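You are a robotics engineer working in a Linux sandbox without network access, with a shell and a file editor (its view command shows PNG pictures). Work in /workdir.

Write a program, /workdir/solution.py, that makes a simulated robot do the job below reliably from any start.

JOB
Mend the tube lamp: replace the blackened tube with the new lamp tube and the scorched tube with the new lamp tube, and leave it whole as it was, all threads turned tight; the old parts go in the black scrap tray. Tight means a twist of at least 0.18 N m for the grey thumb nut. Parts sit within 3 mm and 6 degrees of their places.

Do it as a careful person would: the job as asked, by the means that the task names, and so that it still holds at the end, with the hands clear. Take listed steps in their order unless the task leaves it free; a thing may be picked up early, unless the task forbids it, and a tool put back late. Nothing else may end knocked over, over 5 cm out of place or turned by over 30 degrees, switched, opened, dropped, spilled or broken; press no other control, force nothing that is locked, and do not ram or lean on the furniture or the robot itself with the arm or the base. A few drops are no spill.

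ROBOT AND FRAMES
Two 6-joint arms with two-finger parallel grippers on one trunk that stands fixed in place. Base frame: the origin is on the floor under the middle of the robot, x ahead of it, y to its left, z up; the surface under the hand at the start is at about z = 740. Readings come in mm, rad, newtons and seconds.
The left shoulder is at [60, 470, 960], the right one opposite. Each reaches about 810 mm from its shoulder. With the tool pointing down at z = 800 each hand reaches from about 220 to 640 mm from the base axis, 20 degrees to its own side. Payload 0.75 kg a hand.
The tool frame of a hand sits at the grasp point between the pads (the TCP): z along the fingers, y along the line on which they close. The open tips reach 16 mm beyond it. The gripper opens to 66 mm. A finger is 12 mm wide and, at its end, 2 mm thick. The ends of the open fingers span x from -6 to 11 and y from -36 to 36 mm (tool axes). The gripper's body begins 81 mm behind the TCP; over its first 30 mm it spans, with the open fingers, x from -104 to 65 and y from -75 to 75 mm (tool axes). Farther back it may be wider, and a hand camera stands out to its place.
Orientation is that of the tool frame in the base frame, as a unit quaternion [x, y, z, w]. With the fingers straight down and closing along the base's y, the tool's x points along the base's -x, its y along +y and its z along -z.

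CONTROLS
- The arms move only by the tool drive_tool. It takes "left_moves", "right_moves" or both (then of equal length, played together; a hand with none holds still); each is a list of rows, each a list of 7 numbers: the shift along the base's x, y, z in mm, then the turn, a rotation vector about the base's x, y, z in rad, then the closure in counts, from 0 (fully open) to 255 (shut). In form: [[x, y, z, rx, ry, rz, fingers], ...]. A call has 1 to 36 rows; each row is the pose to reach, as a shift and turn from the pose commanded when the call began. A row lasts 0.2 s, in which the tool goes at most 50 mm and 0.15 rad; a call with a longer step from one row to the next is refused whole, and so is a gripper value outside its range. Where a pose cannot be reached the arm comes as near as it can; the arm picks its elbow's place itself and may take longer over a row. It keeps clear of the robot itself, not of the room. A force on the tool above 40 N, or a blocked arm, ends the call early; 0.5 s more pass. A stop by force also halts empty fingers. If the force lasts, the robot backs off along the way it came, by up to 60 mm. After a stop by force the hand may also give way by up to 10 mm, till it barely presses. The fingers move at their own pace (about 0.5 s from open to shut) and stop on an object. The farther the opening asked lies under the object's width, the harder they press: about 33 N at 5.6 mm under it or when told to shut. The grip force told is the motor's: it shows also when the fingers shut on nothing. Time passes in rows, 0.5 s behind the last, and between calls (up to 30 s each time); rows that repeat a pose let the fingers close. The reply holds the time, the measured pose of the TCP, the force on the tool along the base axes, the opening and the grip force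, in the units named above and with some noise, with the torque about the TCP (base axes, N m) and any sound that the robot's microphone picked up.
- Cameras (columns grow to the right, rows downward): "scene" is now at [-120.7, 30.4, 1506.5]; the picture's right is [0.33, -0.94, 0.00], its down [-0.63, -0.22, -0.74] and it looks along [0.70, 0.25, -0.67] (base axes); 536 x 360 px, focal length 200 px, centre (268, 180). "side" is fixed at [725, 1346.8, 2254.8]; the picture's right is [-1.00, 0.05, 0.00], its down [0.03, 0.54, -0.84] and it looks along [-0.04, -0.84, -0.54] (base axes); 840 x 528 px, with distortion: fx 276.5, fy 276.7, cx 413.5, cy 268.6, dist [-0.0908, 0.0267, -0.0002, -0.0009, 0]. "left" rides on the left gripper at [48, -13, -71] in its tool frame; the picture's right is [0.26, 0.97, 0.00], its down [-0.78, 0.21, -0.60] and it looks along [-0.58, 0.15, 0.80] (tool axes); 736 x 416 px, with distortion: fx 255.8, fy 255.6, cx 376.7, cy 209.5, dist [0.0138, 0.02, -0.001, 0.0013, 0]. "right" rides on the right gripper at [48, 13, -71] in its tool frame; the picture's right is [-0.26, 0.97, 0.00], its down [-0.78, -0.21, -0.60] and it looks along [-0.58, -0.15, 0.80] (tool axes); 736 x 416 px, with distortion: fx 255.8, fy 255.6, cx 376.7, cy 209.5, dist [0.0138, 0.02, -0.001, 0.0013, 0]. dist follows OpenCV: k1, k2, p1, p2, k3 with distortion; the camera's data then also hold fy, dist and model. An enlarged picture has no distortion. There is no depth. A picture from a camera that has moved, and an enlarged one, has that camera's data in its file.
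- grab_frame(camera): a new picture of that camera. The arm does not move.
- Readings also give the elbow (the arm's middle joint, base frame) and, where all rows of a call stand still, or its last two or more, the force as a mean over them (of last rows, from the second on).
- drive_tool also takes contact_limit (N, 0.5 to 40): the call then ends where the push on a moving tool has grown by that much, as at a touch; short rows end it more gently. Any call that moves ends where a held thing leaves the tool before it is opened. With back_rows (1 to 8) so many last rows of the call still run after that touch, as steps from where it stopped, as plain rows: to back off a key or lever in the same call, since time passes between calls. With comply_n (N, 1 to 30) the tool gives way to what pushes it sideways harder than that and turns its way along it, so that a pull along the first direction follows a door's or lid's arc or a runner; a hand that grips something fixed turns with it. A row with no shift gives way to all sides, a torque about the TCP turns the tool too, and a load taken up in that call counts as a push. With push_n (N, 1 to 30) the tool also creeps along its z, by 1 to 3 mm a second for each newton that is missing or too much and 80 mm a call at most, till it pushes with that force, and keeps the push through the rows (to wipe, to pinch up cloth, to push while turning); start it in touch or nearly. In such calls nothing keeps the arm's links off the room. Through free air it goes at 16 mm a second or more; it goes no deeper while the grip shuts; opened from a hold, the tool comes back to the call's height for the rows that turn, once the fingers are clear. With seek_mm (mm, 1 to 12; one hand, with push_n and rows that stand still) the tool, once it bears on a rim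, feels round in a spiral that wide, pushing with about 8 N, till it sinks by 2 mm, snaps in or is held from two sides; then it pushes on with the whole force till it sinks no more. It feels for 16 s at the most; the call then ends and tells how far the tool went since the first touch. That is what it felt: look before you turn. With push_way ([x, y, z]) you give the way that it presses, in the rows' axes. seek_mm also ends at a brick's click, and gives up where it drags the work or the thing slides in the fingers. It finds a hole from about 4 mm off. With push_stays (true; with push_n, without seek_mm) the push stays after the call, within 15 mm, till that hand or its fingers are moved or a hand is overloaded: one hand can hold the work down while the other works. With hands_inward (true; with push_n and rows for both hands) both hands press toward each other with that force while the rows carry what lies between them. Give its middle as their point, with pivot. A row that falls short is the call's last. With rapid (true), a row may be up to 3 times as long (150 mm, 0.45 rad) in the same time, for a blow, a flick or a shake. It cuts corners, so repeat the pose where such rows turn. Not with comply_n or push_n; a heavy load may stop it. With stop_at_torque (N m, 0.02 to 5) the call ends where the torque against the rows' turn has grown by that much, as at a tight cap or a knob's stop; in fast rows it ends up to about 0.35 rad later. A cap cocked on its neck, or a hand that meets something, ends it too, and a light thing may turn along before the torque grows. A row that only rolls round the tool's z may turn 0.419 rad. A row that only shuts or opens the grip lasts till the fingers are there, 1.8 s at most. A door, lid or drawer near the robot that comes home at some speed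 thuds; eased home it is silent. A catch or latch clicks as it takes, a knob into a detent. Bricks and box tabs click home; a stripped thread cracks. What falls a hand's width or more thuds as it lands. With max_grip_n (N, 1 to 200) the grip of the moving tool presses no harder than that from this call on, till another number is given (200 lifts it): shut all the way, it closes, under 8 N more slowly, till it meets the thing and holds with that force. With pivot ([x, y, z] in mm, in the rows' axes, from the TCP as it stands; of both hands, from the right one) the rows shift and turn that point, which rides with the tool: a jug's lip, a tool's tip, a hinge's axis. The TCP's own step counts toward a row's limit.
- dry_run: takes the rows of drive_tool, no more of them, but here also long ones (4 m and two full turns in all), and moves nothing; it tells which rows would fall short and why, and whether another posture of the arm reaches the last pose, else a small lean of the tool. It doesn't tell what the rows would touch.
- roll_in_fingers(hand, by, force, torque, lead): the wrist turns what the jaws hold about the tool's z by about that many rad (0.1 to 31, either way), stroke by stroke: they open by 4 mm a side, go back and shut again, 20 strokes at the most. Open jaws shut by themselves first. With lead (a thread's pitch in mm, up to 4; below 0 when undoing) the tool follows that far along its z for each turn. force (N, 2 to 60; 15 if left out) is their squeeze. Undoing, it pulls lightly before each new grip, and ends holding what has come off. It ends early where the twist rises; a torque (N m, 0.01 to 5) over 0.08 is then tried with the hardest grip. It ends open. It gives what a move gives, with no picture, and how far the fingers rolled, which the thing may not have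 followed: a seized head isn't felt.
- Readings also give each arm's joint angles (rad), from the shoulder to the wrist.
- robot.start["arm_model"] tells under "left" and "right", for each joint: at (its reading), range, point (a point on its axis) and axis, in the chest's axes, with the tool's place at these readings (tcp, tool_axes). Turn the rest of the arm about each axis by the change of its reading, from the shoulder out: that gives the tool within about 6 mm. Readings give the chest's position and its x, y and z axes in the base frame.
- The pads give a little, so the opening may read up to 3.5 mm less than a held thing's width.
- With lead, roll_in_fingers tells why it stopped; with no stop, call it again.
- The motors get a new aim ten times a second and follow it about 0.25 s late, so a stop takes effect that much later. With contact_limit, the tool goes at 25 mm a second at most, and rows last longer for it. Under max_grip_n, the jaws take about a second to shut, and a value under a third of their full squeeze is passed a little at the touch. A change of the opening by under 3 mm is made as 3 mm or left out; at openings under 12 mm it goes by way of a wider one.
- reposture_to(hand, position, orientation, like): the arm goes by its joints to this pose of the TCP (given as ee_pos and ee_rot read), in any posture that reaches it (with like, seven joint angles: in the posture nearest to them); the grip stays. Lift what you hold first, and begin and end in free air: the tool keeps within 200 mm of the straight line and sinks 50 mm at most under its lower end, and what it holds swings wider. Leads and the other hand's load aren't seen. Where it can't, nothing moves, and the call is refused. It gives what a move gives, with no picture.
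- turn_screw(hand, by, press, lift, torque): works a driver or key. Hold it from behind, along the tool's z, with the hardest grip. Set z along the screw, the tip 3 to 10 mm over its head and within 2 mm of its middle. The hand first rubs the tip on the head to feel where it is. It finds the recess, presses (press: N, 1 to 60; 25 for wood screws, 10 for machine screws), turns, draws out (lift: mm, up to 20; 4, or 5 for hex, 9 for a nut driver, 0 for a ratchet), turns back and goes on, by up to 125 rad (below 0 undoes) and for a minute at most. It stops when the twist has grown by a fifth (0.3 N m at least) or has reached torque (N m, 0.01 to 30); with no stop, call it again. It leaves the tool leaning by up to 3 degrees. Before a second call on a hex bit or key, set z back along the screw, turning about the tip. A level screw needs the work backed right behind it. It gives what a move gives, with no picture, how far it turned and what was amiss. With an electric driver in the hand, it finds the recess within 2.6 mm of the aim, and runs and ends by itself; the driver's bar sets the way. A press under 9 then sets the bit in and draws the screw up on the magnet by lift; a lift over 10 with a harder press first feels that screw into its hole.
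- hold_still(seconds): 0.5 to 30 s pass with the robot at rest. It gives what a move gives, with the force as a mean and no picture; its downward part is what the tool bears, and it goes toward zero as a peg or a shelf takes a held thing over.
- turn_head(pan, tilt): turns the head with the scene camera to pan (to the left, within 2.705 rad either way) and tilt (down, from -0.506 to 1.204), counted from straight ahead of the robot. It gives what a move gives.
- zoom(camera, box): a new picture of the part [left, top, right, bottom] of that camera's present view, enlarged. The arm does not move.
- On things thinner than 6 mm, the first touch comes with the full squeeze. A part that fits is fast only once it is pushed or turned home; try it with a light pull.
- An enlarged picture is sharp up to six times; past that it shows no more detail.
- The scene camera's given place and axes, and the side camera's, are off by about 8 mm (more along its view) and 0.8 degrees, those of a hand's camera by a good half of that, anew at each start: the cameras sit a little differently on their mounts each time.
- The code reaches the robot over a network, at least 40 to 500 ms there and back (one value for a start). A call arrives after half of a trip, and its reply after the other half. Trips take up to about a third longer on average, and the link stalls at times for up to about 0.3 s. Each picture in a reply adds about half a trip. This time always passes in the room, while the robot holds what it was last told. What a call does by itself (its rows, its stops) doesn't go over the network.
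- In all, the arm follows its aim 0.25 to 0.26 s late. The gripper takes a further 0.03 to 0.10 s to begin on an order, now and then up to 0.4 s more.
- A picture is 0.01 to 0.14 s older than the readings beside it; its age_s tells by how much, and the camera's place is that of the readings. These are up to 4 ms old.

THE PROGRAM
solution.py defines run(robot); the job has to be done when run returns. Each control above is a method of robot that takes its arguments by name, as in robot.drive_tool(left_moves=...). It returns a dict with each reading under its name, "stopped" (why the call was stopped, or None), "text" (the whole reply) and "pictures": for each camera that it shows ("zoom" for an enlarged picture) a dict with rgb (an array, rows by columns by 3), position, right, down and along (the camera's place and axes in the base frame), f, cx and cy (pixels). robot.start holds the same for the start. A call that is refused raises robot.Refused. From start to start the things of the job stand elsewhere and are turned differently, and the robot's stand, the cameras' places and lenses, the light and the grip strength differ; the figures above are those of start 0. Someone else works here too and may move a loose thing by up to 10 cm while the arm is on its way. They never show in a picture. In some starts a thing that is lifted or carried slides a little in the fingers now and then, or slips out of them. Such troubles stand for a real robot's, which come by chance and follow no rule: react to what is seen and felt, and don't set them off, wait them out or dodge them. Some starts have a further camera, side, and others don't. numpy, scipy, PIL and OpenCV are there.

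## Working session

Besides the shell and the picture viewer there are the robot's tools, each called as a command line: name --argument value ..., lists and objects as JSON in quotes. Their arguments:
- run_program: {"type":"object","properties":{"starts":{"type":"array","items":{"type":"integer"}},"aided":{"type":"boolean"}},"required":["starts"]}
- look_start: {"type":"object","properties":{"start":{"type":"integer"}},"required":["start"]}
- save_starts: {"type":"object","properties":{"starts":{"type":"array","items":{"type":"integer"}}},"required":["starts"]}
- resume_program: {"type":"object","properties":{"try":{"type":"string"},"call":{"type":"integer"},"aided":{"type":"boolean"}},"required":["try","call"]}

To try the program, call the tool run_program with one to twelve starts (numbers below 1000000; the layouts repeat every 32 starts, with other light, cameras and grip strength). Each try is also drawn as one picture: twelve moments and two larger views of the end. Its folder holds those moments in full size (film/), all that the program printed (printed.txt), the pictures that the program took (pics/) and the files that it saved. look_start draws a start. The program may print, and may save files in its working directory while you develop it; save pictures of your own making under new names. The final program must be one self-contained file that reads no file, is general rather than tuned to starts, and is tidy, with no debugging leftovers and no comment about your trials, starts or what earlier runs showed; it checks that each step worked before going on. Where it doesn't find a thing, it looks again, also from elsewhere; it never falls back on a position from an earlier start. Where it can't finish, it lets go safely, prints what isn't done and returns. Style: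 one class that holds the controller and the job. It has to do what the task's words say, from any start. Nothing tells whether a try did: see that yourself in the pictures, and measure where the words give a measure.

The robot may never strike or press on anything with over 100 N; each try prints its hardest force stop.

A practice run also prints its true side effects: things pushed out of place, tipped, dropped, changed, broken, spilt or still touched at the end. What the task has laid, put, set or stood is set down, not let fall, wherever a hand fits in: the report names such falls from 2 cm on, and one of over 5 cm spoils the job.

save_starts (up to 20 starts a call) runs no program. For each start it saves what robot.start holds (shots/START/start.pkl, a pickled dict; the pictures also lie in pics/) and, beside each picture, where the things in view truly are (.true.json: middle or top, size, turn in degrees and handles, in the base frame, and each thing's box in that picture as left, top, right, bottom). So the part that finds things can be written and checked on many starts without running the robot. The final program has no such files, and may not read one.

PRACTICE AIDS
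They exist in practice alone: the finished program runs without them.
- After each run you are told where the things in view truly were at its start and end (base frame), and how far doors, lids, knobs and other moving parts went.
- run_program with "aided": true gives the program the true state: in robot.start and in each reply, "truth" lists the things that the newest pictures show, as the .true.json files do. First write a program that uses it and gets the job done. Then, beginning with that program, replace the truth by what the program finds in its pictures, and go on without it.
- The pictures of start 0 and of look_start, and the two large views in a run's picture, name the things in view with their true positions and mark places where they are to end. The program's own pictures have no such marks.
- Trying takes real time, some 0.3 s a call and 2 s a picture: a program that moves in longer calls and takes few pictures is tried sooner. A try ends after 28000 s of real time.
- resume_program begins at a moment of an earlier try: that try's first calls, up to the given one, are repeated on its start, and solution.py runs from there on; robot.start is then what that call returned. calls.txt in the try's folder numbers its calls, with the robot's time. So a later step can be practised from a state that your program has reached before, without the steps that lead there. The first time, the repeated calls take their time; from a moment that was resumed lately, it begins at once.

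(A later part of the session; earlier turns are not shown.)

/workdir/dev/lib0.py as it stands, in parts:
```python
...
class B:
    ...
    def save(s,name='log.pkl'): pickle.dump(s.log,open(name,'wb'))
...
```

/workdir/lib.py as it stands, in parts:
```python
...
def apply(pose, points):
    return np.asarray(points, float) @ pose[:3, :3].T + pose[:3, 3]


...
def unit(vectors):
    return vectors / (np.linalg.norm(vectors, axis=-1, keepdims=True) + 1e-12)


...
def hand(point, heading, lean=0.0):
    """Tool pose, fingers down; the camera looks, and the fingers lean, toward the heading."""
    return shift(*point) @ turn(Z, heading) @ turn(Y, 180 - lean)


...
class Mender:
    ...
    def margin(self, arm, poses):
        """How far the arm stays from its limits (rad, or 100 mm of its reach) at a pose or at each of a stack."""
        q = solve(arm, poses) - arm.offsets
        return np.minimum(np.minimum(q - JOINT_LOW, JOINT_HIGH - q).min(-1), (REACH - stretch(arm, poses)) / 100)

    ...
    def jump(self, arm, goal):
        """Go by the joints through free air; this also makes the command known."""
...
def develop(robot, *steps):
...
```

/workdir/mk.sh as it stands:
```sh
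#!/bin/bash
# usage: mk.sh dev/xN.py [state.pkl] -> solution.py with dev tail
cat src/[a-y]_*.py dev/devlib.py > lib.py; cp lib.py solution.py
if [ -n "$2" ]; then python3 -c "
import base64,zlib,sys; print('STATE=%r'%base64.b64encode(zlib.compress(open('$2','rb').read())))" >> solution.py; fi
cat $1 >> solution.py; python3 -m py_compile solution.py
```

```bash
cd /workdir && cat src/a_geo.py src/f_plan.py | grep -v '#D$'
```

```text
"""Mend the tube lamp. Lengths are in mm, angles in rad unless a name says degrees."""
from functools import partial
from itertools import product
from types import SimpleNamespace as Record

import cv2
import numpy as np
from scipy.optimize import least_squares
from scipy.spatial import KDTree
from scipy.spatial.transform import Rotation

X, Y, Z = np.eye(3)
ZERO = np.zeros(3)
TABLE = 740.0
PAD, TIPS = np.array([1.7, 0, 9]), np.array([[-1.3, 0, 16], [8.3, 0, 16]])


# ---------------------------------------------------------------- geometry

def shift(x=0.0, y=0.0, z=0.0):
    pose = np.eye(4)
    pose[:3, 3] = x, y, z
    return pose


def rotation(vector):
    pose = np.eye(4)
    pose[:3, :3] = cv2.Rodrigues(np.array(vector, float))[0]
    return pose


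def turn(axis, degrees):
    return rotation(axis * np.radians(degrees))


def about(point, pose):
    """The motion `pose`, made about a point."""
    return shift(*point) @ pose @ shift(*-np.asarray(point, float))


def inverse(pose):
    result = np.eye(4)
    result[:3, :3] = pose[:3, :3].T
    result[:3, 3] = -pose[:3, :3].T @ pose[:3, 3]
    return result


def apply(pose, points):
    return np.asarray(points, float) @ pose[:3, :3].T + pose[:3, 3]


def rotvec(pose):
    return Rotation.from_matrix(pose[:3, :3]).as_rotvec()


def difference(goal, pose):
    """Shift and turn, in the common frame, that lead from pose to goal."""
    return np.r_[goal[:3, 3] - pose[:3, 3], rotvec(goal @ inverse(pose))]


def norm(vector):
    return float(np.linalg.norm(vector))


def unit(vectors):
    return vectors / (np.linalg.norm(vectors, axis=-1, keepdims=True) + 1e-12)


def yaw_of(pose):
    return np.degrees(np.arctan2(pose[1, 0], pose[0, 0]))


def tipped(x, y, z, front=0.0, left=0.0):
    """A plate's pose from its seat, with its front and its left side lowered by so many degrees."""
    return shift(x, y, z) @ about(84 * Z, turn(X, front) @ turn(Y, -left))


def on_table(x, y, yaw):
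    return shift(x, y, TABLE) @ turn(Z, yaw)


def levelled(pose, point):
    """The pose, turned level about a point of its own frame."""
    return shift(*apply(pose, point)) @ turn(Z, yaw_of(pose)) @ shift(*-point)


def hand(point, heading, lean=0.0):
    """Tool pose, fingers down; the camera looks, and the fingers lean, toward the heading."""
    return shift(*point) @ turn(Z, heading) @ turn(Y, 180 - lean)


def pinch(point, heading, lean=0.0):
    """Tool pose with the pads' middle over a point and the lowest fingertip at its height."""
    pose = hand([0, 0, 0], heading, lean)
    pad, low = apply(pose, PAD), apply(pose, TIPS)[:, 2].min()
    return shift(*(np.asarray(point) - [pad[0], pad[1], low])) @ pose


def between_pads(held):
    """A thing's pose in the tool frame once the fingers have centred and squared it."""
    k = abs(held[1, :3]).argmax()
    held = about(PAD, rotation(np.cross(held[:3, k], Y * np.sign(held[1, k])))) @ held
    return shift(y=-held[1, 3]) @ held


def lattice(low, high, pitch):
    """Points that fill a box."""
    ticks = (np.linspace(a, b, int((b - a) / pitch) + 2) for a, b in zip(low, high))
    return np.stack(np.meshgrid(*ticks), -1).reshape(-1, len(low))


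def shortlist(costs):
    """Some indices by rising cost, close together among the cheapest and ever farther apart."""
    return np.argsort(costs)[np.unique(np.geomspace(1, len(costs), 30).astype(int)) - 1] if len(costs) else []


def bell(offsets, width):
    return np.exp(-0.5 * (offsets ** 2).sum(-1) / width ** 2)


def ease(count):
    return (1 - np.cos(np.pi * np.arange(1, count + 1) / count)) / 2


# ---------------------------------------------------------------- the arms

UPPER, OFFSET, FOREARM, WRIST, REACH = 300.0, 59.7, 300.0, 199.7, 603.0
JOINTS = [0, 1, 3, 4, 5, 6]
STIFFNESS = np.array([62.0, 300, 300, 60, 160, 9])
JOINT_LOW = np.array([-2.6, -1.4, 0.40, -1.9, 0.25, -2.97])
JOINT_HIGH = np.array([2.6, 1.17, 2.90, 1.9, 2.13, 2.97])
JOINT_END = 3.0
HAND_BOXES = (((-29, -45, -70), (27, 45, -35)), ((-30, -78, -97), (30, 78, -70)), ((30, -36, -100), (65, 36, -62)),
              ((-104, -35, -140), (-30, 35, -85)), ((-36, -42, -240), (36, 42, -97)))
HAND_POINTS = np.concatenate([lattice(*box, 22) for box in HAND_BOXES])


def chain(arm, q):
    """The frames of the six joints and of the tool."""
    frames = [shift(*arm.shoulder) @ rotation(arm.sign * q[0] * Z)]
    for step, axis, angle in ((shift(), Y, q[1]), (shift(OFFSET, 0, UPPER), Y, q[2]),
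                              (shift(z=FOREARM), arm.sign * Z, q[3]), (shift(), Y, q[4]),
                              (shift(), arm.sign * Z, q[5]), (shift(z=WRIST), Z, 0.0)):
        frames.append(frames[-1] @ step @ rotation(axis * angle))
    return frames


def forward(arm, q):
    return chain(arm, q)[-1]


def jacobian(arm, q):
    frames = chain(arm, q)
    roll = arm.sign * Z
    axes = [f[:3, :3] @ a for f, a in zip(frames, (roll, Y, Y, roll, Y, roll))]
    return np.array([np.r_[np.cross(a, frames[-1][:3, 3] - f[:3, 3]), a]
                     for f, a in zip(frames, axes)]).T


def solve(arm, pose):
    """Joint angles for a tool pose, or for a stack of poses; one too far away gives a straight elbow."""
    wrist = pose[..., :3, 3] - WRIST * pose[..., :3, 2] - arm.shoulder
    azimuth = np.arctan2(wrist[..., 1], wrist[..., 0])
    upper, kink = np.hypot(OFFSET, UPPER), np.arctan2(OFFSET, UPPER)
    elbow = np.arccos(np.clip(((wrist ** 2).sum(-1) - upper ** 2 - FOREARM ** 2) / (2 * upper * FOREARM), -1, 1))
    lift = (np.arctan2(np.hypot(wrist[..., 0], wrist[..., 1]), wrist[..., 2])
            - np.arctan2(FOREARM * np.sin(elbow), upper + FOREARM * np.cos(elbow)))
    forearm = Rotation.from_euler("ZY", np.stack([azimuth, lift + elbow], -1)).as_matrix()
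    m = np.moveaxis(forearm.swapaxes(-1, -2) @ pose[..., :3, :3], (-2, -1), (0, 1))
    return np.stack([arm.sign * azimuth, lift - kink, elbow + kink, arm.sign * np.arctan2(m[1, 2], m[0, 2]),
                     np.arccos(np.clip(m[2, 2], -1, 1)), arm.sign * np.arctan2(m[2, 1], -m[2, 0])], -1)


def gravity(q):
    """Levers of the arm's own weight at each joint, in m."""
    fore = np.sin(q[1] + q[2])
    grip = fore * np.cos(q[4]) + np.cos(q[1] + q[2]) * np.sin(q[4]) * np.cos(q[3])
    elbow = 0.3 * fore + 0.07 * grip
    return np.array([0, 0.3 * np.sin(q[1]) + 0.06 * np.cos(q[1]) + elbow * 0.7, elbow,
                     0.3 * fore * np.sin(q[4]) * np.sin(q[3]), 0.3 * grip, 0])


def hand_points(poses):
    poses = np.array(poses)
    return HAND_POINTS @ poses[:, :3, :3].swapaxes(1, 2) + poses[:, None, :3, 3]


def hand_gaps(poses, others):
    """How far a hand at each of a stack of poses stays from one at any of the other poses, up to 60 mm."""
    distances, _ = KDTree(hand_points(others).reshape(-1, 3)).query(hand_points(poses), distance_upper_bound=60)
    return np.minimum(distances.min(1), 60)


def facing(arm, poses):
    """The poses' places, turned about the vertical so that their x points away from the arm's shoulder."""
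    outward = unit((poses[..., :3, 3] - arm.shoulder) * [1, 1, 0])
    result = poses.copy()
    result[..., :3, :3] = np.stack([outward, np.cross(Z, outward), 0 * outward + Z], -1)
    return result


def waist_lever(arm, poses, ways):
    """The lever that a push at a pose has about the arm's first joint, which is the softest."""
    return abs(np.cross(poses[..., :3, 3] - arm.shoulder, ways)[..., 2])


def stretch(arm, poses):
    """The wrist's distance from the shoulder."""
    return np.linalg.norm(poses[..., :3, 3] - WRIST * poses[..., :3, 2] - arm.shoulder, axis=-1)


def within_reach(arm, pose):
    """The pose, drawn in level toward the shoulder as far as the arm's length demands."""
    wrist = apply(pose, -WRIST * Z) - arm.shoulder
    excess = norm(wrist[:2]) - np.sqrt(max((REACH - 4) ** 2 - wrist[2] ** 2, 0))
    return shift(*-max(excess, 0) * unit(wrist[:2])) @ pose


# ---------------------------------------------------------------- the map of the table

MAP_LOW, MAP_HIGH, MAP_CELL = np.array([150.0, -750.0]), np.array([900.0, 950.0]), 5.0
MAP_POINTS = np.dstack([*np.meshgrid(*(np.arange(a, b, MAP_CELL) for a, b in zip(MAP_LOW, MAP_HIGH))),
                        np.full(((MAP_HIGH - MAP_LOW) / MAP_CELL).astype(int)[::-1], TABLE)])


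def corners(low, high):
    return np.array([[x, y, z] for x in (low[0], high[0]) for y in (low[1], high[1]) for z in (low[2], high[2])], float)


def footprint(pose, box, grow=0.0):
    cells = (apply(pose, corners(*np.array(box) + [[-grow], [grow]]))[:, :2] - MAP_LOW) / MAP_CELL
    covered = np.zeros(MAP_POINTS.shape[:2], np.uint8)
    return cv2.fillConvexPoly(covered, cv2.convexHull(cells.round().astype(np.int32)), 1) > 0


def depths(region):
    """How far each cell lies inside a region of the map; below zero outside it."""
    inside = np.pad(region, 1).astype(np.uint8)
    distance = cv2.distanceTransform(inside, cv2.DIST_L2, 5) - cv2.distanceTransform(1 - inside, cv2.DIST_L2, 5)
    return distance[1:-1, 1:-1] * MAP_CELL


def map_values(field, points):
    cells = np.clip(((points[..., :2] - MAP_LOW) / MAP_CELL).round().astype(int), 0, np.array(field.shape[::-1]) - 1)
    return field[cells[..., 1], cells[..., 0]]


def least(field, poses, box):
    """The least value of a map under a box, for each of a stack of poses."""
    points = lattice(box[0][:2], box[1][:2], 30) @ poses[:, :2, :2].swapaxes(1, 2) + poses[:, None, :2, 3]
    return map_values(field, points).min(1)


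def arrange(points, yaws):
    """A stack of level poses: each of the points with each of the yaws."""
    poses = np.repeat([turn(Z, yaw) for yaw in yaws], len(points), 0)
    poses[:, :3, 3] = np.tile(points, (len(yaws), 1))
    return poses

    # ---- planning

    def room(self, *things):
        """The distance of each of the map's cells from the trays, the loose things and the given ones."""
        covered = [footprint(thing.pose, thing.box) for thing in (self.stock, self.scrap, *self.loose, *things)]
        return depths(~np.any(covered, 0))

    def from_lamp(self):
        return depths(~footprint(self.lamp.pose, LAMP_BOX))

    def hand_is_clear(self, poses, *obstacles):
        """For a stack of poses, whether the hand's body keeps off the lamp, the clutter and any (map, height) given."""
        body = hand_points(poses)[:, HAND_POINTS[:, 2] < -50]
        clear = np.ones(len(poses), bool)
        for distances, height in ((self.from_lamp(), 124), (self.from_clutter, 250), *obstacles):
            clear &= ((map_values(distances, body) > 12) | (body[..., 2] > TABLE + height)).all(1)
        return clear

    def holder_margin(self, lamps):
        """The right arm's margin for pressing on the middle of the lamp's rear housing."""
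        place = facing(self.right, lamps @ shift(0, 125, FLANGE))
        return np.max([self.lifted_margin(self.right, place @ pinch([0, 0, 0], 0, lean), 30) for lean in (35, 50)], 0)

    def holder_grip(self, socket, brace):
        """How the right hand best presses on the lamp, in line with a socket and clear of the left hand there."""
        arm, lamp, grips, worth = self.right, resting(self.lamp), [], []
        in_line = SOCKETS[socket][0, 3]
        places = [shift(x, y - brace, FLANGE) for x in np.linspace(in_line + 20, 115, 11) for y in (114, 128)]
        places += [shift(124, y, 88) for y in (-45, 45)]
        tilts = list(product(range(-20, 41, 20), (20, 30, 38, 44), (0, 45, -45, 90, -90, 145, -145)))
        for swing, lean, roll in tilts:
            tilt = hand([0, 0, 0], swing, lean) @ turn(Z, roll)
            tips = apply(tilt, TIPS)
            grips += list(facing(arm, lamp @ places) @ shift(*-tips[tips[:, 2].argmin()]) @ tilt)
            worth += [(in_line - place[0, 3]) / 2 - abs(place[1, 3] - 100) / 20
                      - abs(swing) / 8 - ((lean - 30) / 8) ** 2 - abs(roll) / 50 for place in places]
        grips, worth = np.array(grips), worth + np.random.default_rng(self.tries).normal(0, 2 * self.tries, len(worth))
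        worth -= 40 * np.maximum(abs(solve(arm, grips)[:, 5]) - 2.55, 0)
        clear = self.hand_is_clear(grips, (self.room(), 80), (-self.from_edge, 45))
        margins = self.lifted_margin(arm, grips, 30)
        usable = np.flatnonzero(clear & (margins > 0))
        busy = [lamp @ SOCKETS[socket] @ shift(0, y, z) @ BASE_GRIP
                for y, z in ((2, 0), (-18, 0), (-18, 35), (0, 35), (-30, 70), (-30, 120))]
        if len(usable):
            gaps = hand_gaps(grips[usable], busy)
            best = (worth[usable] + 2 * np.minimum(gaps, 27) + 400 * np.minimum(margins[usable], 0.08)).argmax()
            if gaps[best] > 18:
                return inverse(lamp) @ grips[usable[best]]
        return None

    def nut_margins(self, lamps, side):
        return np.array([self.lifted_margin(arm, facing(arm, lamps @ shift(side * STUD_X, 0, FLANGE)) @ NUT_GRIP, 30)
                         for arm in self.arms])

    def working_margin(self, lamps):
        """How well the arms reach all that they have to do on the lamp, for a stack of its poses."""
        margins = [self.lifted_margin(self.left, lamps @ socket @ shift(y=y) @ BASE_GRIP, 40)
                   for socket in SOCKETS[::3] for y in (4, -18)]
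        margins += [self.nut_margins(lamps, side).max(0) for side in SIDES]
        return np.min([*margins, self.holder_margin(lamps)], 0)

    def choose_grip(self, thing, *poses):
        """The arm and the grip that suit a thing best in all of these poses."""
        def worth(option):
            arm, grip = option
            return min(*self.lifted_margin(arm, np.array(poses) @ grip), 0.2) - 0.3 * (1 + grip[2, 2]) - 0.01 * arm.sign
        return max(product(self.arms, thing.grips), key=worth)

    def long_grip(self, arm, thing, grip):
        """For a grip that is too far away: one that takes the thing as if it lay level, leaning outward if need be."""
        upright, leans = levelled(thing.pose, grip[:3, 3]) @ grip, np.arange(0, 25, 2)
        tips, across = apply(upright, TIPS).mean(0), facing(arm, upright)[:3, 1]
        poses = np.array([shift(z=lean / 5) @ about(tips, turn(across, -lean)) @ upright for lean in leans])
        margins = self.reach_margin(arm, poses) - (poses[:, 2, 2] > -0.58)
        best = (np.minimum(margins, 0.02) - leans / 250).argmax()
        if margins[best] < -0.04:
            raise InterruptedError(f"the {thing.name} is out of reach")
        return inverse(thing.pose) @ poses[best]

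    def plate_margins(self, plate, poses):
        """The margins for holding the hood or the reflector, by arm and grip."""
        return np.array([self.lifted_margin(arm, poses @ grip, 70) for arm in self.arms for grip in plate.grips])

    def plate_places(self, plate, room, overhang):
        """The poses in which a plate can lie on the table, and how clear of other things each is."""
        roomy = (np.minimum(room, self.from_clutter) > 80) & (self.from_edge > 50)
        points = MAP_POINTS[::2, ::2][roomy[::2, ::2]]
        places = arrange(points[points[:, 0] < 720] - plate.box[0][2] * Z, np.arange(-180, 180, 10))
        clear = np.min([least(self.from_clutter, places, plate.box) - 10, least(room, places, plate.box),
                        least(self.from_edge, places, plate.box) + overhang], 0)
        return places[clear > 5], clear[clear > 5]

    def way_is_clear(self, plate, start, end):
        """Whether a plate can be carried from one pose to the other without coming near the clutter."""
        arm, grip = self.choose_grip(plate, start, end)
        path = self.route(arm, solve(arm, start @ grip) - arm.offsets, end @ grip, 200, 1)
        poses = np.array([forward(arm, q + arm.offsets) for q in path]) @ inverse(grip)
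        return least(self.from_clutter, poses, plate.box).min() > 15

    def lamp_can_slide(self, goal, room):
        """Whether the lamp gets to a pose without coming nearer to anything than it is now, or than is safe."""
        here = resting(self.lamp)
        steps = np.linspace(0, difference(goal, here), 9)
        poses = np.array([shift(*step[:3]) @ here @ rotation(step[3:]) for step in steps])
        gaps = least(np.minimum(room, self.from_clutter), poses, LAMP_BOX)
        return gaps.min() >= min(gaps[0] - 2, 12)

    def plan_bench(self, stay):
        """Where the lamp is best worked on (None: where it is), and where its hood can wait meanwhile.

        stay is what it is worth, in mm of dragging, to leave the lamp where it stands."""
        here, room = resting(self.lamp), self.room()
        steps = np.array([[x, y, 0] for x in range(-150, 151, 10) for y in range(-300, 201, 10)])
        lamps = np.concatenate([[here], arrange(here[:3, 3] + steps, yaw_of(here) + np.arange(-70, 21, 10))])
        cost = np.linalg.norm(lamps[:, :2, 3] - here[:2, 3], axis=1)
        cost += 3 * np.degrees(np.arccos(np.clip(lamps[:, :2, 0] @ here[:2, 0], -1, 1)))
        cost += 1.2 * np.maximum(waist_lever(self.left, lamps, lamps[:, :3, 1]) - 250, 0)
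        spare = np.min([least(self.from_clutter, lamps, LAMP_BOX) - 10, least(self.from_edge, lamps, LAMP_BOX),
                        least(room, lamps, LAMP_BOX) - 35, 100 * self.working_margin(lamps) - 2], 0)
        spare[0] = min(least(room, lamps[:1], LAMP_BOX)[0] - 35, 100 * self.working_margin(here) - 2)
        cost[1:] += 12 * np.maximum(12 - spare[1:], 0)
        cost[0] += (150 - 40 * spare[0]) * (spare[0] < 0) - stay

        hoods, clear = self.plate_places(self.hood, room, 40)
        reaches = self.plate_margins(self.hood, hoods) > 0.08

        plans = []
        for k in np.argsort(cost)[:250]:
            if plans and cost[k] > min(plan.cost for plan in plans):
                break
            usable = np.flatnonzero(reaches[self.plate_margins(self.hood, lamps[k]) > (0.12 if k else 0.03)].any(0))
            if not len(usable) or not self.lamp_can_slide(lamps[k], room):
                continue
            from_lamp = depths(~footprint(lamps[k], LAMP_BOX)) - 6 * (k > 0)
            gap = np.minimum(clear[usable], least(from_lamp, hoods[usable], HOOD_BOX))
            extra = 8 * np.maximum(28 - gap, 0) + np.linalg.norm(hoods[usable, :2, 3] - lamps[k][:2, 3], axis=1) / 20
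            for j in shortlist(extra):
                if gap[j] > 5 and self.way_is_clear(self.hood, lamps[k], hoods[usable[j]]):
                    plans.append(Record(lamp=lamps[k] if k else None, hood=hoods[usable[j]], cost=cost[k] + extra[j]))
                    break
        if not plans:
            raise RuntimeError("there is no room for the hood")
        return min(plans, key=lambda plan: plan.cost)

    def reflector_place(self):
        """Where the reflector can wait: on the table if there is room, else on the hood."""
        plate, lamp = self.reflector, resting(self.lamp)
        places, clear = self.plate_places(plate, self.room(self.lamp, Record(pose=self.hood.place, box=HOOD_BOX)), 0)
        reached = (self.plate_margins(plate, places) > 0.08)[self.plate_margins(plate, lamp) > 0.03].any(0)
        places, clear = places[reached], clear[reached]
        for k in shortlist(8 * np.maximum(30 - clear, 0) + np.linalg.norm(places[:, :2, 3] - lamp[:2, 3], axis=1) / 20):
            if clear[k] > 10 and self.way_is_clear(plate, lamp, places[k]):
                return places[k]
        return None

    def nut_place(self, arm):
        """A bare spot near the arm's hand where a nut is out of the way and the hand has room round it."""
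        plates = [Record(pose=plate.place, box=plate.box)
                  for plate in (self.hood, self.reflector) if plate.place is not None]
        from_tall = np.minimum(self.from_lamp(), self.from_clutter)[::2, ::2].ravel()
        from_low = np.minimum(self.room(*plates) - 10, self.from_edge)[::2, ::2].ravel()
        places = facing(arm, arrange(MAP_POINTS[::2, ::2].reshape(-1, 3), [0]))
        clear = np.min([from_tall - 110, from_low - 35, 50 * self.lifted_margin(arm, places @ NUT_GRIP, 80) - 5], 0)
        far = np.linalg.norm(places[:, :3, 3] - self.tool(arm)[:3, 3], axis=1)
        best = (np.minimum(clear, 15) + np.minimum(from_tall, 170) / 20 - far / 100).argmax()
        return places[best]

    def nut_grip(self, nut):
        """A grip on a loose nut, as upright as the things round it allow; another one at each try."""
        grips = np.array([pinch(3 * Z, heading, lean) for lean in (0, 20, -20, 35)
                          for heading in sorted(range(-150, 151, 30), key=abs)])
        usable = grips[self.hand_is_clear(nut.pose @ grips) & (self.lifted_margin(nut.arm, nut.pose @ grips) > 0.03)]
        if not len(usable):
            raise InterruptedError("the hand can't get at the nut")
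        return usable[self.tries % len(usable)]

    def bare_place(self, arm):
        """A spot of the table where the hand can leave whatever it carries."""
        thing = arm.thing
        room = np.min([self.room(self.lamp), self.from_edge, self.from_clutter - 40], 0)
        places = arrange(MAP_POINTS[::4, ::4].reshape(-1, 3) - thing.box[0][2] * Z, range(0, 360, 20))
        reach = 150 * self.lifted_margin(arm, places @ inverse(arm.held))
        return places[np.minimum(least(room, places, thing.box), reach).argmax()]
```

```bash
cd /workdir && cat src/b_vision.py | grep -v '#D$'
```

```text
# ---------------------------------------------------------------- edge models and pictures

def edge(points, along, faces, radius=0.0, kind="edge"):
    """Samples of one edge. kind: edge, seam (a dark line), rim (dark to its left) or outline (of a cylinder)."""
    points = np.array(points, float)
    spread, fill = partial(np.full, points.shape, dtype=float), partial(np.full, len(points))
    return dict(points=points, along=spread(along), face1=spread(faces[0]), face2=spread(faces[-1]),
                radius=fill(float(radius)), pitch=fill(np.linalg.norm(np.diff(points, axis=0), axis=1).mean()),
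                seam=fill(kind == "seam"), rim=fill(kind == "rim"), outline=fill(kind == "outline"))


def line(start, end, faces, count, **options):
    start, end = np.array(start, float), np.array(end, float)
    steps = (np.arange(count)[:, None] + 0.5) / count
    return edge(start + steps * (end - start), unit(end - start), faces, **options)


def ring(centre, radius, count, end=0):
    """A level circle; with end, the part of an upright cylinder's top (1) or foot (-1) that lies on its outline."""
    angles = np.arange(count) * 2 * np.pi / count
    radial = np.c_[np.cos(angles), np.sin(angles), 0 * angles]
    return edge(centre + radius * radial, np.cross(Z, radial), [end * Z, radial] if end else [Z], 0.01 * abs(end))


def model(edges, solids=(), centre=(0, 0, 0), plain=()):
    """solids: boxes that hide edges; plain: points of the thing's face that show no edges."""
    fields = {key: np.concatenate([e[key] for e in edges]) for key in edges[0]}
    return Record(solids=[np.array(s, float) for s in solids], centre=np.array(centre, float),
                  plain=np.reshape(plain, (-1, 3)), **fields)


def hidden(points, eye, solids):
    sight = eye - points
    sight[abs(sight) < 1e-6] = 1e-6
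    length = np.linalg.norm(sight, axis=1)
    result = np.zeros(len(points), bool)
    for low, high in solids:
        a, b = (low + 0.7 - points) / sight, (high - 0.7 - points) / sight
        enter, leave = np.minimum(a, b).max(1), np.maximum(a, b).min(1)
        result |= (leave > np.maximum(enter, 0)) & (enter < 1) & (leave * length > 1.5)
    return result


def seen_from(shape, eye):
    """The model's edge points as they appear from an eye, and which of them show."""
    sight = unit(eye - shape.points)
    a, b = (sight * shape.face1).sum(1), (sight * shape.face2).sum(1)
    outward = unit(np.cross(sight, shape.along))
    outward *= np.where(((shape.face1 + shape.face2) * outward).sum(1) < 0, -1, 1)[:, None]
    shows = np.where(shape.radius != 0, (np.minimum(a, b) < 0.1) & (np.maximum(a, b) > -0.1),
                     np.maximum(a, b) > 0.08) | shape.outline
    points = shape.points + outward * shape.radius[:, None]
    return points, shows & ~hidden(points, eye, shape.solids)


def make_view(picture, pose):
    image = cv2.GaussianBlur(np.ascontiguousarray(picture["rgb"], np.uint8), (0, 0), 0.8)
    return Record(pose=pose, image=image, size=np.array(image.shape[1::-1]),
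                  focal=np.array([picture["f"], picture.get("fy", picture["f"])], float),
                  centre=np.array([picture["cx"], picture["cy"]]) - 0.5,
                  lens=np.array(picture.get("dist", np.zeros(5)), float),
                  blocked=np.zeros(image.shape[:2], np.uint8))


def pixels(view, points):
    local = apply(inverse(view.pose), points)
    depth = np.maximum(local[..., 2], 2.0)
    x, y, k = local[..., 0] / depth, local[..., 1] / depth, view.lens
    r = np.minimum(x * x + y * y, 4)
    scale = 1 + r * (k[0] + r * k[1])
    return np.stack([x * scale + 2 * k[2] * x * y + k[3] * (r + 2 * x * x),
                     y * scale + k[2] * (r + 2 * y * y) + 2 * k[3] * x * y], -1) * view.focal + view.centre


def in_picture(view, spots, margin=4):
    return ((spots > margin) & (spots < view.size - 1 - margin)).all(-1)


def is_clear(view, spots):
    cells = np.clip(spots, 0, view.size - 1).astype(int)
    return in_picture(view, spots) & (view.blocked[cells[..., 1], cells[..., 0]] == 0)


def block(view, points):
    """Mark what the convex hull of the points covers in a view."""
    spots = np.clip(pixels(view, points), -20000, 20000)
    cv2.fillConvexPoly(view.blocked, cv2.convexHull(spots.astype(np.int32)), 1)


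def project(view, shape, pose):
    points, shows = seen_from(shape, apply(inverse(pose), view.pose[:3, 3]))
    world = apply(pose, points)
    depth = apply(inverse(view.pose), world)[:, 2]
    spots = pixels(view, world)
    tangent = pixels(view, world + shape.along @ pose[:3, :3].T) - spots
    length = np.linalg.norm(tangent, axis=1)
    index = np.flatnonzero(shows & (depth > 20) & (length * depth > 0.2 * view.focal[0]) & in_picture(view, spots))
    return Record(total=shows.sum(), points=points[index], spots=spots[index], clear=is_clear(view, spots[index]),
                  normal=unit(tangent[index])[:, ::-1] * [-1, 1], seam=shape.seam[index], rim=shape.rim[index],
                  weight=np.minimum(1, length * shape.pitch / 5)[index])


def find_edges(view, samples, reach):
    """The four strongest edges across each sample: their places along its normal, and a belief in each."""
    steps = np.arange(-reach - 2, reach + 3)
    grid = (samples.spots[:, None] + steps[:, None] * samples.normal[:, None]).astype(np.float32)
    side = (samples.normal[:, None, ::-1] * [1, -1]).astype(np.float32)
    profile = np.mean([cv2.remap(view.image, grid + k * side, None, cv2.INTER_LINEAR, borderMode=cv2.BORDER_REPLICATE)
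                       for k in (-3, -1.5, 0, 1.5, 3)], axis=0, dtype=np.float32)
    blocked = cv2.remap(view.blocked, grid, None, cv2.INTER_NEAREST, borderValue=1)[:, 2:-2]
    grey = np.pad(profile.mean(2), ((0, 0), (1, 1)), "edge")
    strength = np.where(samples.seam[:, None], np.minimum(grey[:, 4:], grey[:, :-4]) - grey[:, 2:-2],
                        np.linalg.norm(profile[:, 2:] - profile[:, :-2], axis=2) / 2)
    strength = np.where(samples.rim[:, None], grey[:, 3:-1] - grey[:, 1:-3] - 8, strength)
    a, b, c = strength[:, :-2], strength[:, 1:-1], strength[:, 2:]
    peaks = np.where((b >= a) & (b > c) & (b > 2) & (blocked == 0), b, 0) * samples.clear[:, None]
    places = steps[2:-2] + 0.5 * (a - c) / np.minimum(a - 2 * b + c, -1e-6)
    best = np.argsort(-peaks, axis=1)[:, :4]
    peaks = np.take_along_axis(peaks, best, 1)
    samples.found = (samples.spots * samples.normal).sum(1)[:, None] + np.take_along_axis(places, best, 1)
    samples.belief = peaks / (peaks + 5)
    samples.washed_out = profile.min((1, 2)) > 240


def track(views, shape, guess, doubt, reaches=(14, 7, 4, 3), start=None):
    """Fit a model's pose to the edges in the views. doubt: mm and degrees along the model's axes.

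    The result tells the share of the edges in view that match, and how much of the whole model they cover."""
    prior = np.diag(1 / np.r_[doubt[:3], np.radians(doubt[3:])] ** 2)
    pose = guess if start is None else start
    offset = about(-shape.centre, inverse(guess) @ pose)
    x = np.r_[offset[:3, 3], rotvec(offset)]
    for reach in reaches:
        used = [(view, project(view, shape, pose)) for view in views]
        used = [(view, s) for view, s in used if s.clear.sum() > 3]
        if not used:
            return Record(pose=guess, score=0.0, share=0.0, support=0.0, cover=0.0, spread=np.array(doubt))
        for view, s in used:
            find_edges(view, s, reach)
        for blur in np.geomspace(reach * 0.6, max(reach * 0.22, 0.7), 5):
            matrix, pull = prior.copy(), -prior @ x
            for view, s in used:
                probes = s.points + np.vstack([np.zeros(3), 0.1 * np.eye(3)])[:, None]
                across = (pixels(view, apply(pose, probes)) * s.normal).sum(2)
                slope = (across[1:] - across[0]).T / 0.1
                s.rows = np.c_[slope, np.cross(s.points - shape.centre, slope)]
                s.miss = s.found - across[0][:, None]
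                match = s.belief * np.exp(-0.5 * (s.miss / blur) ** 2)
                s.match = match / (match.sum(1)[:, None] + 0.15)
                weight = 0.3 * s.weight / blur ** 2
                matrix += s.rows.T @ (s.rows * (weight * s.match.sum(1))[:, None])
                pull += s.rows.T @ (weight * (s.match * s.miss).sum(1))
            x = x + np.linalg.solve(matrix, pull)
            pose = guess @ about(shape.centre, shift(*x[:3]) @ rotation(x[3:]))
    match = np.concatenate([s.match.max(1) for _, s in used])
    weight = np.concatenate([s.weight * s.clear for _, s in used])
    weight[np.concatenate([s.washed_out for _, s in used]) & (match < 0.5)] *= 0.25
    support = weight @ (match > 0.5)
    return Record(pose=pose, score=weight @ (1.5 * match - 0.5) - 0.5 * x @ prior @ x, support=support,
                  share=support / weight.sum(), cover=(match > 0.5).sum() / sum(s.total for _, s in used),
                  spread=np.sqrt(np.diag(np.linalg.inv(matrix))) * [1, 1, 1, 57.3, 57.3, 57.3])


def edge_maps(image, blocked, blur):
    """For eight directions, how much of an edge with that normal lies near each pixel."""
    gx, gy = cv2.Sobel(image, cv2.CV_32F, 1, 0) / 8, cv2.Sobel(image, cv2.CV_32F, 0, 1) / 8
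    total = np.sqrt((gx ** 2 + gy ** 2).sum(2))
    maps = []
    for angle in np.arange(8) * np.pi / 8:
        part = np.linalg.norm(gx * np.float32(np.cos(angle)) + gy * np.float32(np.sin(angle)), axis=2)
        part = np.where((part > 0.93 * total) & (blocked == 0), part / (part + 6), 0).astype(np.float32)
        maps.append(cv2.GaussianBlur(cv2.dilate(part, np.ones((3, 3))), (0, 0), blur))
    return np.array(maps)


def direction_bins(normals):
    return np.round(np.arctan2(normals[:, 1], normals[:, 0]) / np.pi * 8).astype(int) % 8


def peaks_of(score, count, apart=9):
    rows, columns = np.nonzero(score == cv2.dilate(score, np.ones((apart, apart))))
    order = np.argsort(-score[rows, columns])[:count]
    return list(zip(rows[order], columns[order]))


def best_of(fits):
    return max(fits, key=lambda fit: fit.score, default=None)


def locate(view, shape, guess, doubt, reach=30, swing=False):
    """Like track, but first slides the model over the picture by up to `reach` pixels.

    With swing, the camera's own turn is in doubt as well as the thing's place."""
    maps = np.pad(edge_maps(view.image, view.blocked, 2), ((0, 0), (reach, reach), (reach, reach)))
    eye, centre = view.pose[:3, 3], apply(guess, shape.centre)
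    sight, leeway = unit(centre - eye), guess[:3, :3] * doubt[:3]
    slope = (pixels(view, centre + 0.01 * leeway.T) - pixels(view, centre)).T / 0.01
    gain = leeway @ np.linalg.pinv(slope)
    depth_step = sight * min(10, 1 / norm(np.linalg.solve(leeway, sight)))
    starts = []
    for nearer in (0, -1, 1):
        for spin in (0, -doubt[5], doubt[5]):
            base = shift(*nearer * depth_step) @ guess @ about(shape.centre, turn(Z, spin))
            s = project(view, shape, base)
            score = np.zeros((2 * reach + 1, 2 * reach + 1), np.float32)
            for (u, v), k, weight in zip(s.spots.astype(int) + reach, direction_bins(s.normal), s.weight):
                score += weight * maps[k, v - reach:v + reach + 1, u - reach:u + reach + 1]
            for v, u in peaks_of(score, 3):
                slide = gain @ [u - reach, v - reach]
                starts.append((score[v, u], shift(*slide) @ base))
                if swing:
                    pan = rotation(np.cross(sight, unit(centre + slide - eye)))
                    starts.append((score[v, u], about(eye, pan) @ base))
    starts = [guess] + [pose for _, pose in sorted(starts, key=lambda start: -start[0])[:16 if swing else 8]]
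    fit = best_of(track([view], shape, guess, doubt, (8, 4, 3), start) for start in starts)
    return best_of([fit, track([view], shape, guess, doubt, start=fit.pose)])


def top_view(view, height, low, high, cell):
    """The view laid on a level plane: the picture, and where it shows nothing."""
    xs, ys = np.meshgrid(np.arange(low[0], high[0], cell), np.arange(low[1], high[1], cell))
    points = np.dstack([xs, ys, np.full(xs.shape, height)])
    spots = pixels(view, points)
    steep = unit(view.pose[:3, 3] - points)[..., 2] > 0.5
    shown = is_clear(view, spots) & steep & (apply(inverse(view.pose), points)[..., 2] > 20)
    return cv2.remap(view.image, spots.astype(np.float32), None, cv2.INTER_LINEAR), (~shown).astype(np.uint8)


def search(view, shape, low, high, yaws, cell, count, floor=TABLE):
    """Places where a model might stand on a floor, from a view laid on the plane of its top."""
    level = shape.centre[2]
    points, shows = seen_from(shape, shape.centre + 2000 * Z)
    shows &= (abs(points[:, 2] - level) < 10) & (abs(shape.along[:, 2]) < 0.5)
    margin = int(np.linalg.norm(points[shows, :2], axis=1).max() / cell) + 2
    image, blind = top_view(view, floor + level, np.array(low) - margin * cell, np.array(high) + margin * cell, cell)
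    blind = cv2.dilate(blind, np.ones((3, 3)))
    maps = np.where(blind, np.float32(0.08), edge_maps(image, blind, 1.5))
    height, width = np.array(blind.shape) - 2 * margin
    scores = np.zeros((len(yaws), height, width), np.float32)
    for score, yaw in zip(scores, yaws):
        spots = np.round(apply(turn(Z, yaw), points[shows])[:, :2] / cell).astype(int) + margin
        bins = direction_bins(apply(turn(Z, yaw + 90), shape.along[shows]))
        for (u, v), k, pitch in zip(spots, bins, shape.pitch[shows]):
            score += np.float32(pitch) * maps[k, v:v + height, u:u + width]
    return [shift(low[0] + u * cell, low[1] + v * cell, floor) @ turn(Z, yaws[scores[:, v, u].argmax()])
            for v, u in peaks_of(scores.max(0), count, 5)]


def tint(colours):
    """Redness and yellowness, whatever the brightness."""
    return -np.diff(np.log(np.asarray(colours) + 8.0), axis=-1)


def wood_likeness(views, lamp):
    """For one camera's views laid on the table: near 1 where they show wood, less elsewhere, nan where blind."""
    label = apply(lamp, [[s * 115, y, FLANGE] for s in SIDES for y in (105, 120, 135)])
    white = np.median(tint(np.concatenate([sample(view, label) for view in views] + [[[200] * 3]])), axis=0)
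    tints = []
    for view in views:
        view = Record(**{**vars(view), "blocked": view.blocked.copy()})
        block(view, apply(lamp, corners(*LAMP_BOX)))
        image, blind = top_view(view, TABLE, MAP_LOW, MAP_HIGH, MAP_CELL)
        tints.append(np.where((blind | (image.min(2) > 215))[..., None], np.nan, tint(image) - white))
    tints = np.array(tints, np.float32)
    middle = tints[:, (abs(MAP_POINTS[..., :2] - [450, 150]) < [150, 500]).all(2)].reshape(-1, 2)
    wood = np.median(middle[middle[:, 1] > np.nanmedian(middle[:, 1])], axis=0)
    return (tints @ wood - abs(tints @ [wood[1], -wood[0]])) / (wood @ wood)


def sample(view, points, step=(0, 0)):
    """The colours that a view shows at points, or some pixels beside them."""
    spots = pixels(view, points)
    cells = spots[is_clear(view, spots)].round().astype(int) + step
    return view.image[cells[:, 1], cells[:, 0]].astype(float)


def roughness(view, points):
    """The share of the points at which a view shows an edge."""
    slopes = [sample(view, points, step) - sample(view, points, -step) for step in np.eye(2, dtype=int)]
    return (np.hypot(*slopes).max(1) > 12).sum() / (len(slopes[0]) + 20)
```

```bash
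cd /workdir && cat > dev/x80.py <<'E'
def job(m):
    from PIL import Image
    t = [t for t in m.robot.start['truth'] if 'leaflet' in t['name']]
    print(t)
    c = np.array(t[0]['centre'])
    arm = m.left
    m.jump(arm, hand([290, 560, 1060], 0))
    m.jump(m.right, hand([290, -560, 1060], 0))
    pose = hand([0, 0, 0], -25, 85)
    sight = unit(np.array([-0.58, 0.15, 0.80]))
    pose[:3, 3] = c - apply(pose, arm.camera[:3, 3] + 300 * sight)
    print(pose, m.margin(arm, pose))
    m.jump(arm, pose)
    r = m.robot.grab_frame(camera='left'); Image.fromarray(r['pictures']['left']['rgb']).save('leaf0.png')
    r = m.robot.zoom(camera='left', box=[250, 100, 500, 330]); Image.fromarray(r['pictures']['zoom']['rgb']).save('leaf1.png')
def run(robot):
    develop(robot, job)
E
./mk.sh dev/x80.py
```

```text
(no output)
```

run_program --starts '[258]' --aided true

```text
start 258: the program ran to its end; ended at 8 s after 5 calls; force stops 1, the hardest at 131 N; side effects: tube lamp is still touched; picture: runs/058_start258/film.png
truly, at the start (base frame, mm): tube lamp middle [377.0, 173.0, 799.0], turned -93.0 degrees; lamp hood middle [345.0, 174.0, 851.0], turned -93.0 degrees; lamp tube middle [398.0, 477.0, 762.0], turned -90.0 degrees; lamp tube middle [398.0, 419.0, 762.0], turned -90.0 degrees; grey thumb nut middle [351.0, 296.0, 855.0], turned -93.0 degrees; grey thumb nut middle [338.0, 52.0, 855.0], turned -93.0 degrees; black scrap tray top [423.0, -295.0, 744.0], turned -120.0 degrees; blue tube tray middle [401.0, 448.0, 752.0], turned -90.0 degrees; black scrap tray middle [423.0, -295.0, 755.0], turned -120.0 degrees; tube lamp leaflet middle [680.0, 130.0, 873.0], turned -86.0 degrees
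truly, at the end (base frame, mm): tube lamp middle [378.0, 172.0, 799.0], turned -93.0 degrees; lamp hood middle [345.0, 174.0, 851.0], turned -93.0 degrees; lamp tube middle [398.0, 477.0, 762.0], turned -90.0 degrees; lamp tube middle [398.0, 419.0, 762.0], turned -90.0 degrees; grey thumb nut middle [351.0, 296.0, 855.0], turned -93.0 degrees; grey thumb nut middle [339.0, 52.0, 855.0], turned -93.0 degrees; black scrap tray top [423.0, -295.0, 744.0], turned -120.0 degrees; tube lamp leaflet middle [680.0, 130.0, 873.0], turned -86.0 degrees; blue tube tray middle [401.0, 448.0, 752.0], turned -90.0 degrees; pink staff t-shirt middle [733.0, 546.0, 789.0], its own corners (two of the hem, then the upper outer ends) [[858.0, 552.0, 753.0], [722.0, 549.0, 745.0], [835.0, 621.0, 745.0], [808.0, 484.0, 745.0]], the middle of its top edge [597.0, 577.0, 746.0], 12% lying open; shirt basket middle [725.0, 550.0, 775.0], turned -90.0 degrees; e-file charging dock plug middle [913.0, 365.0, 810.0], turned 90.0 degrees; black scrap tray middle [423.0, -295.0, 755.0], turned -120.0 degrees
```

```bash
cd /workdir; cat runs/058_start258/out.txt | cut -c1-300 | head -12; cat > dev/x80.py <<'E'
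def job(m):
    from PIL import Image
    t = [t for t in m.robot.start['truth'] if 'leaflet' in t['name']]
    c = np.array(t[0]['centre'])
    p = m.robot.start['pictures']['scene']
    d = c - p['position']
    u = p['cx'] + p['f'] * (d @ p['right']) / (d @ p['along']); v = p['cy'] + p['f'] * (d @ p['down']) / (d @ p['along'])
    h = 150 * p['f'] / (d @ p['along'])
    r = m.robot.zoom(camera='scene', box=[int(u - h), int(v - h), int(u + h), int(v + h)]); Image.fromarray(r['pictures']['zoom']['rgb']).save('leaf1.png')
def run(robot):
    develop(robot, job)
E
./mk.sh dev/x80.py
```

```text
[{'name': 'tube lamp leaflet', 'centre': [680.0, 130.0, 873.0], 'size': [420.0, 193.0, 265.0], 'yaw': -86.0, 'tilt': 0, 'foot_top_z': [740.0, 1005.0]}]
[[ -0.1   0.4   0.9 503.8]
 [  0.    0.9  -0.4 176.7]
 [ -1.    0.   -0.1 762.7]
 [  0.    0.    0.    1. ]] -0.9995828883015121
    <3> stopped (left hand): the force on the tool passed its limit at 131 N (the readings are from after the stop); the commanded pose is now the measured one
    <5> 1.81 times; it has an f, cx and cy of its own
ALL DONE
```

run_program --starts '[258]' --aided true

```text
start 258: the program ran to its end; ended at 0 s after 1 calls; force stops 0; side effects: none; picture: runs/059_start258/film.png
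truly, at the start (base frame, mm): tube lamp middle [377.0, 173.0, 799.0], turned -93.0 degrees; lamp hood middle [345.0, 174.0, 851.0], turned -93.0 degrees; lamp tube middle [398.0, 477.0, 762.0], turned -90.0 degrees; lamp tube middle [398.0, 419.0, 762.0], turned -90.0 degrees; grey thumb nut middle [351.0, 296.0, 855.0], turned -93.0 degrees; grey thumb nut middle [338.0, 52.0, 855.0], turned -93.0 degrees; black scrap tray top [423.0, -295.0, 744.0], turned -120.0 degrees; blue tube tray middle [401.0, 448.0, 752.0], turned -90.0 degrees; black scrap tray middle [423.0, -295.0, 755.0], turned -120.0 degrees; tube lamp leaflet middle [680.0, 130.0, 873.0], turned -86.0 degrees
truly, at the end (base frame, mm): tube lamp middle [377.0, 173.0, 799.0], turned -93.0 degrees; lamp hood middle [345.0, 174.0, 851.0], turned -93.0 degrees; lamp tube middle [398.0, 477.0, 762.0], turned -90.0 degrees; lamp tube middle [398.0, 419.0, 762.0], turned -90.0 degrees; grey thumb nut middle [351.0, 296.0, 855.0], turned -93.0 degrees; grey thumb nut middle [338.0, 52.0, 855.0], turned -93.0 degrees; black scrap tray top [423.0, -295.0, 744.0], turned -120.0 degrees; blue tube tray middle [401.0, 448.0, 752.0], turned -90.0 degrees; black scrap tray middle [423.0, -295.0, 755.0], turned -120.0 degrees; tube lamp leaflet middle [680.0, 130.0, 873.0], turned -86.0 degrees
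```

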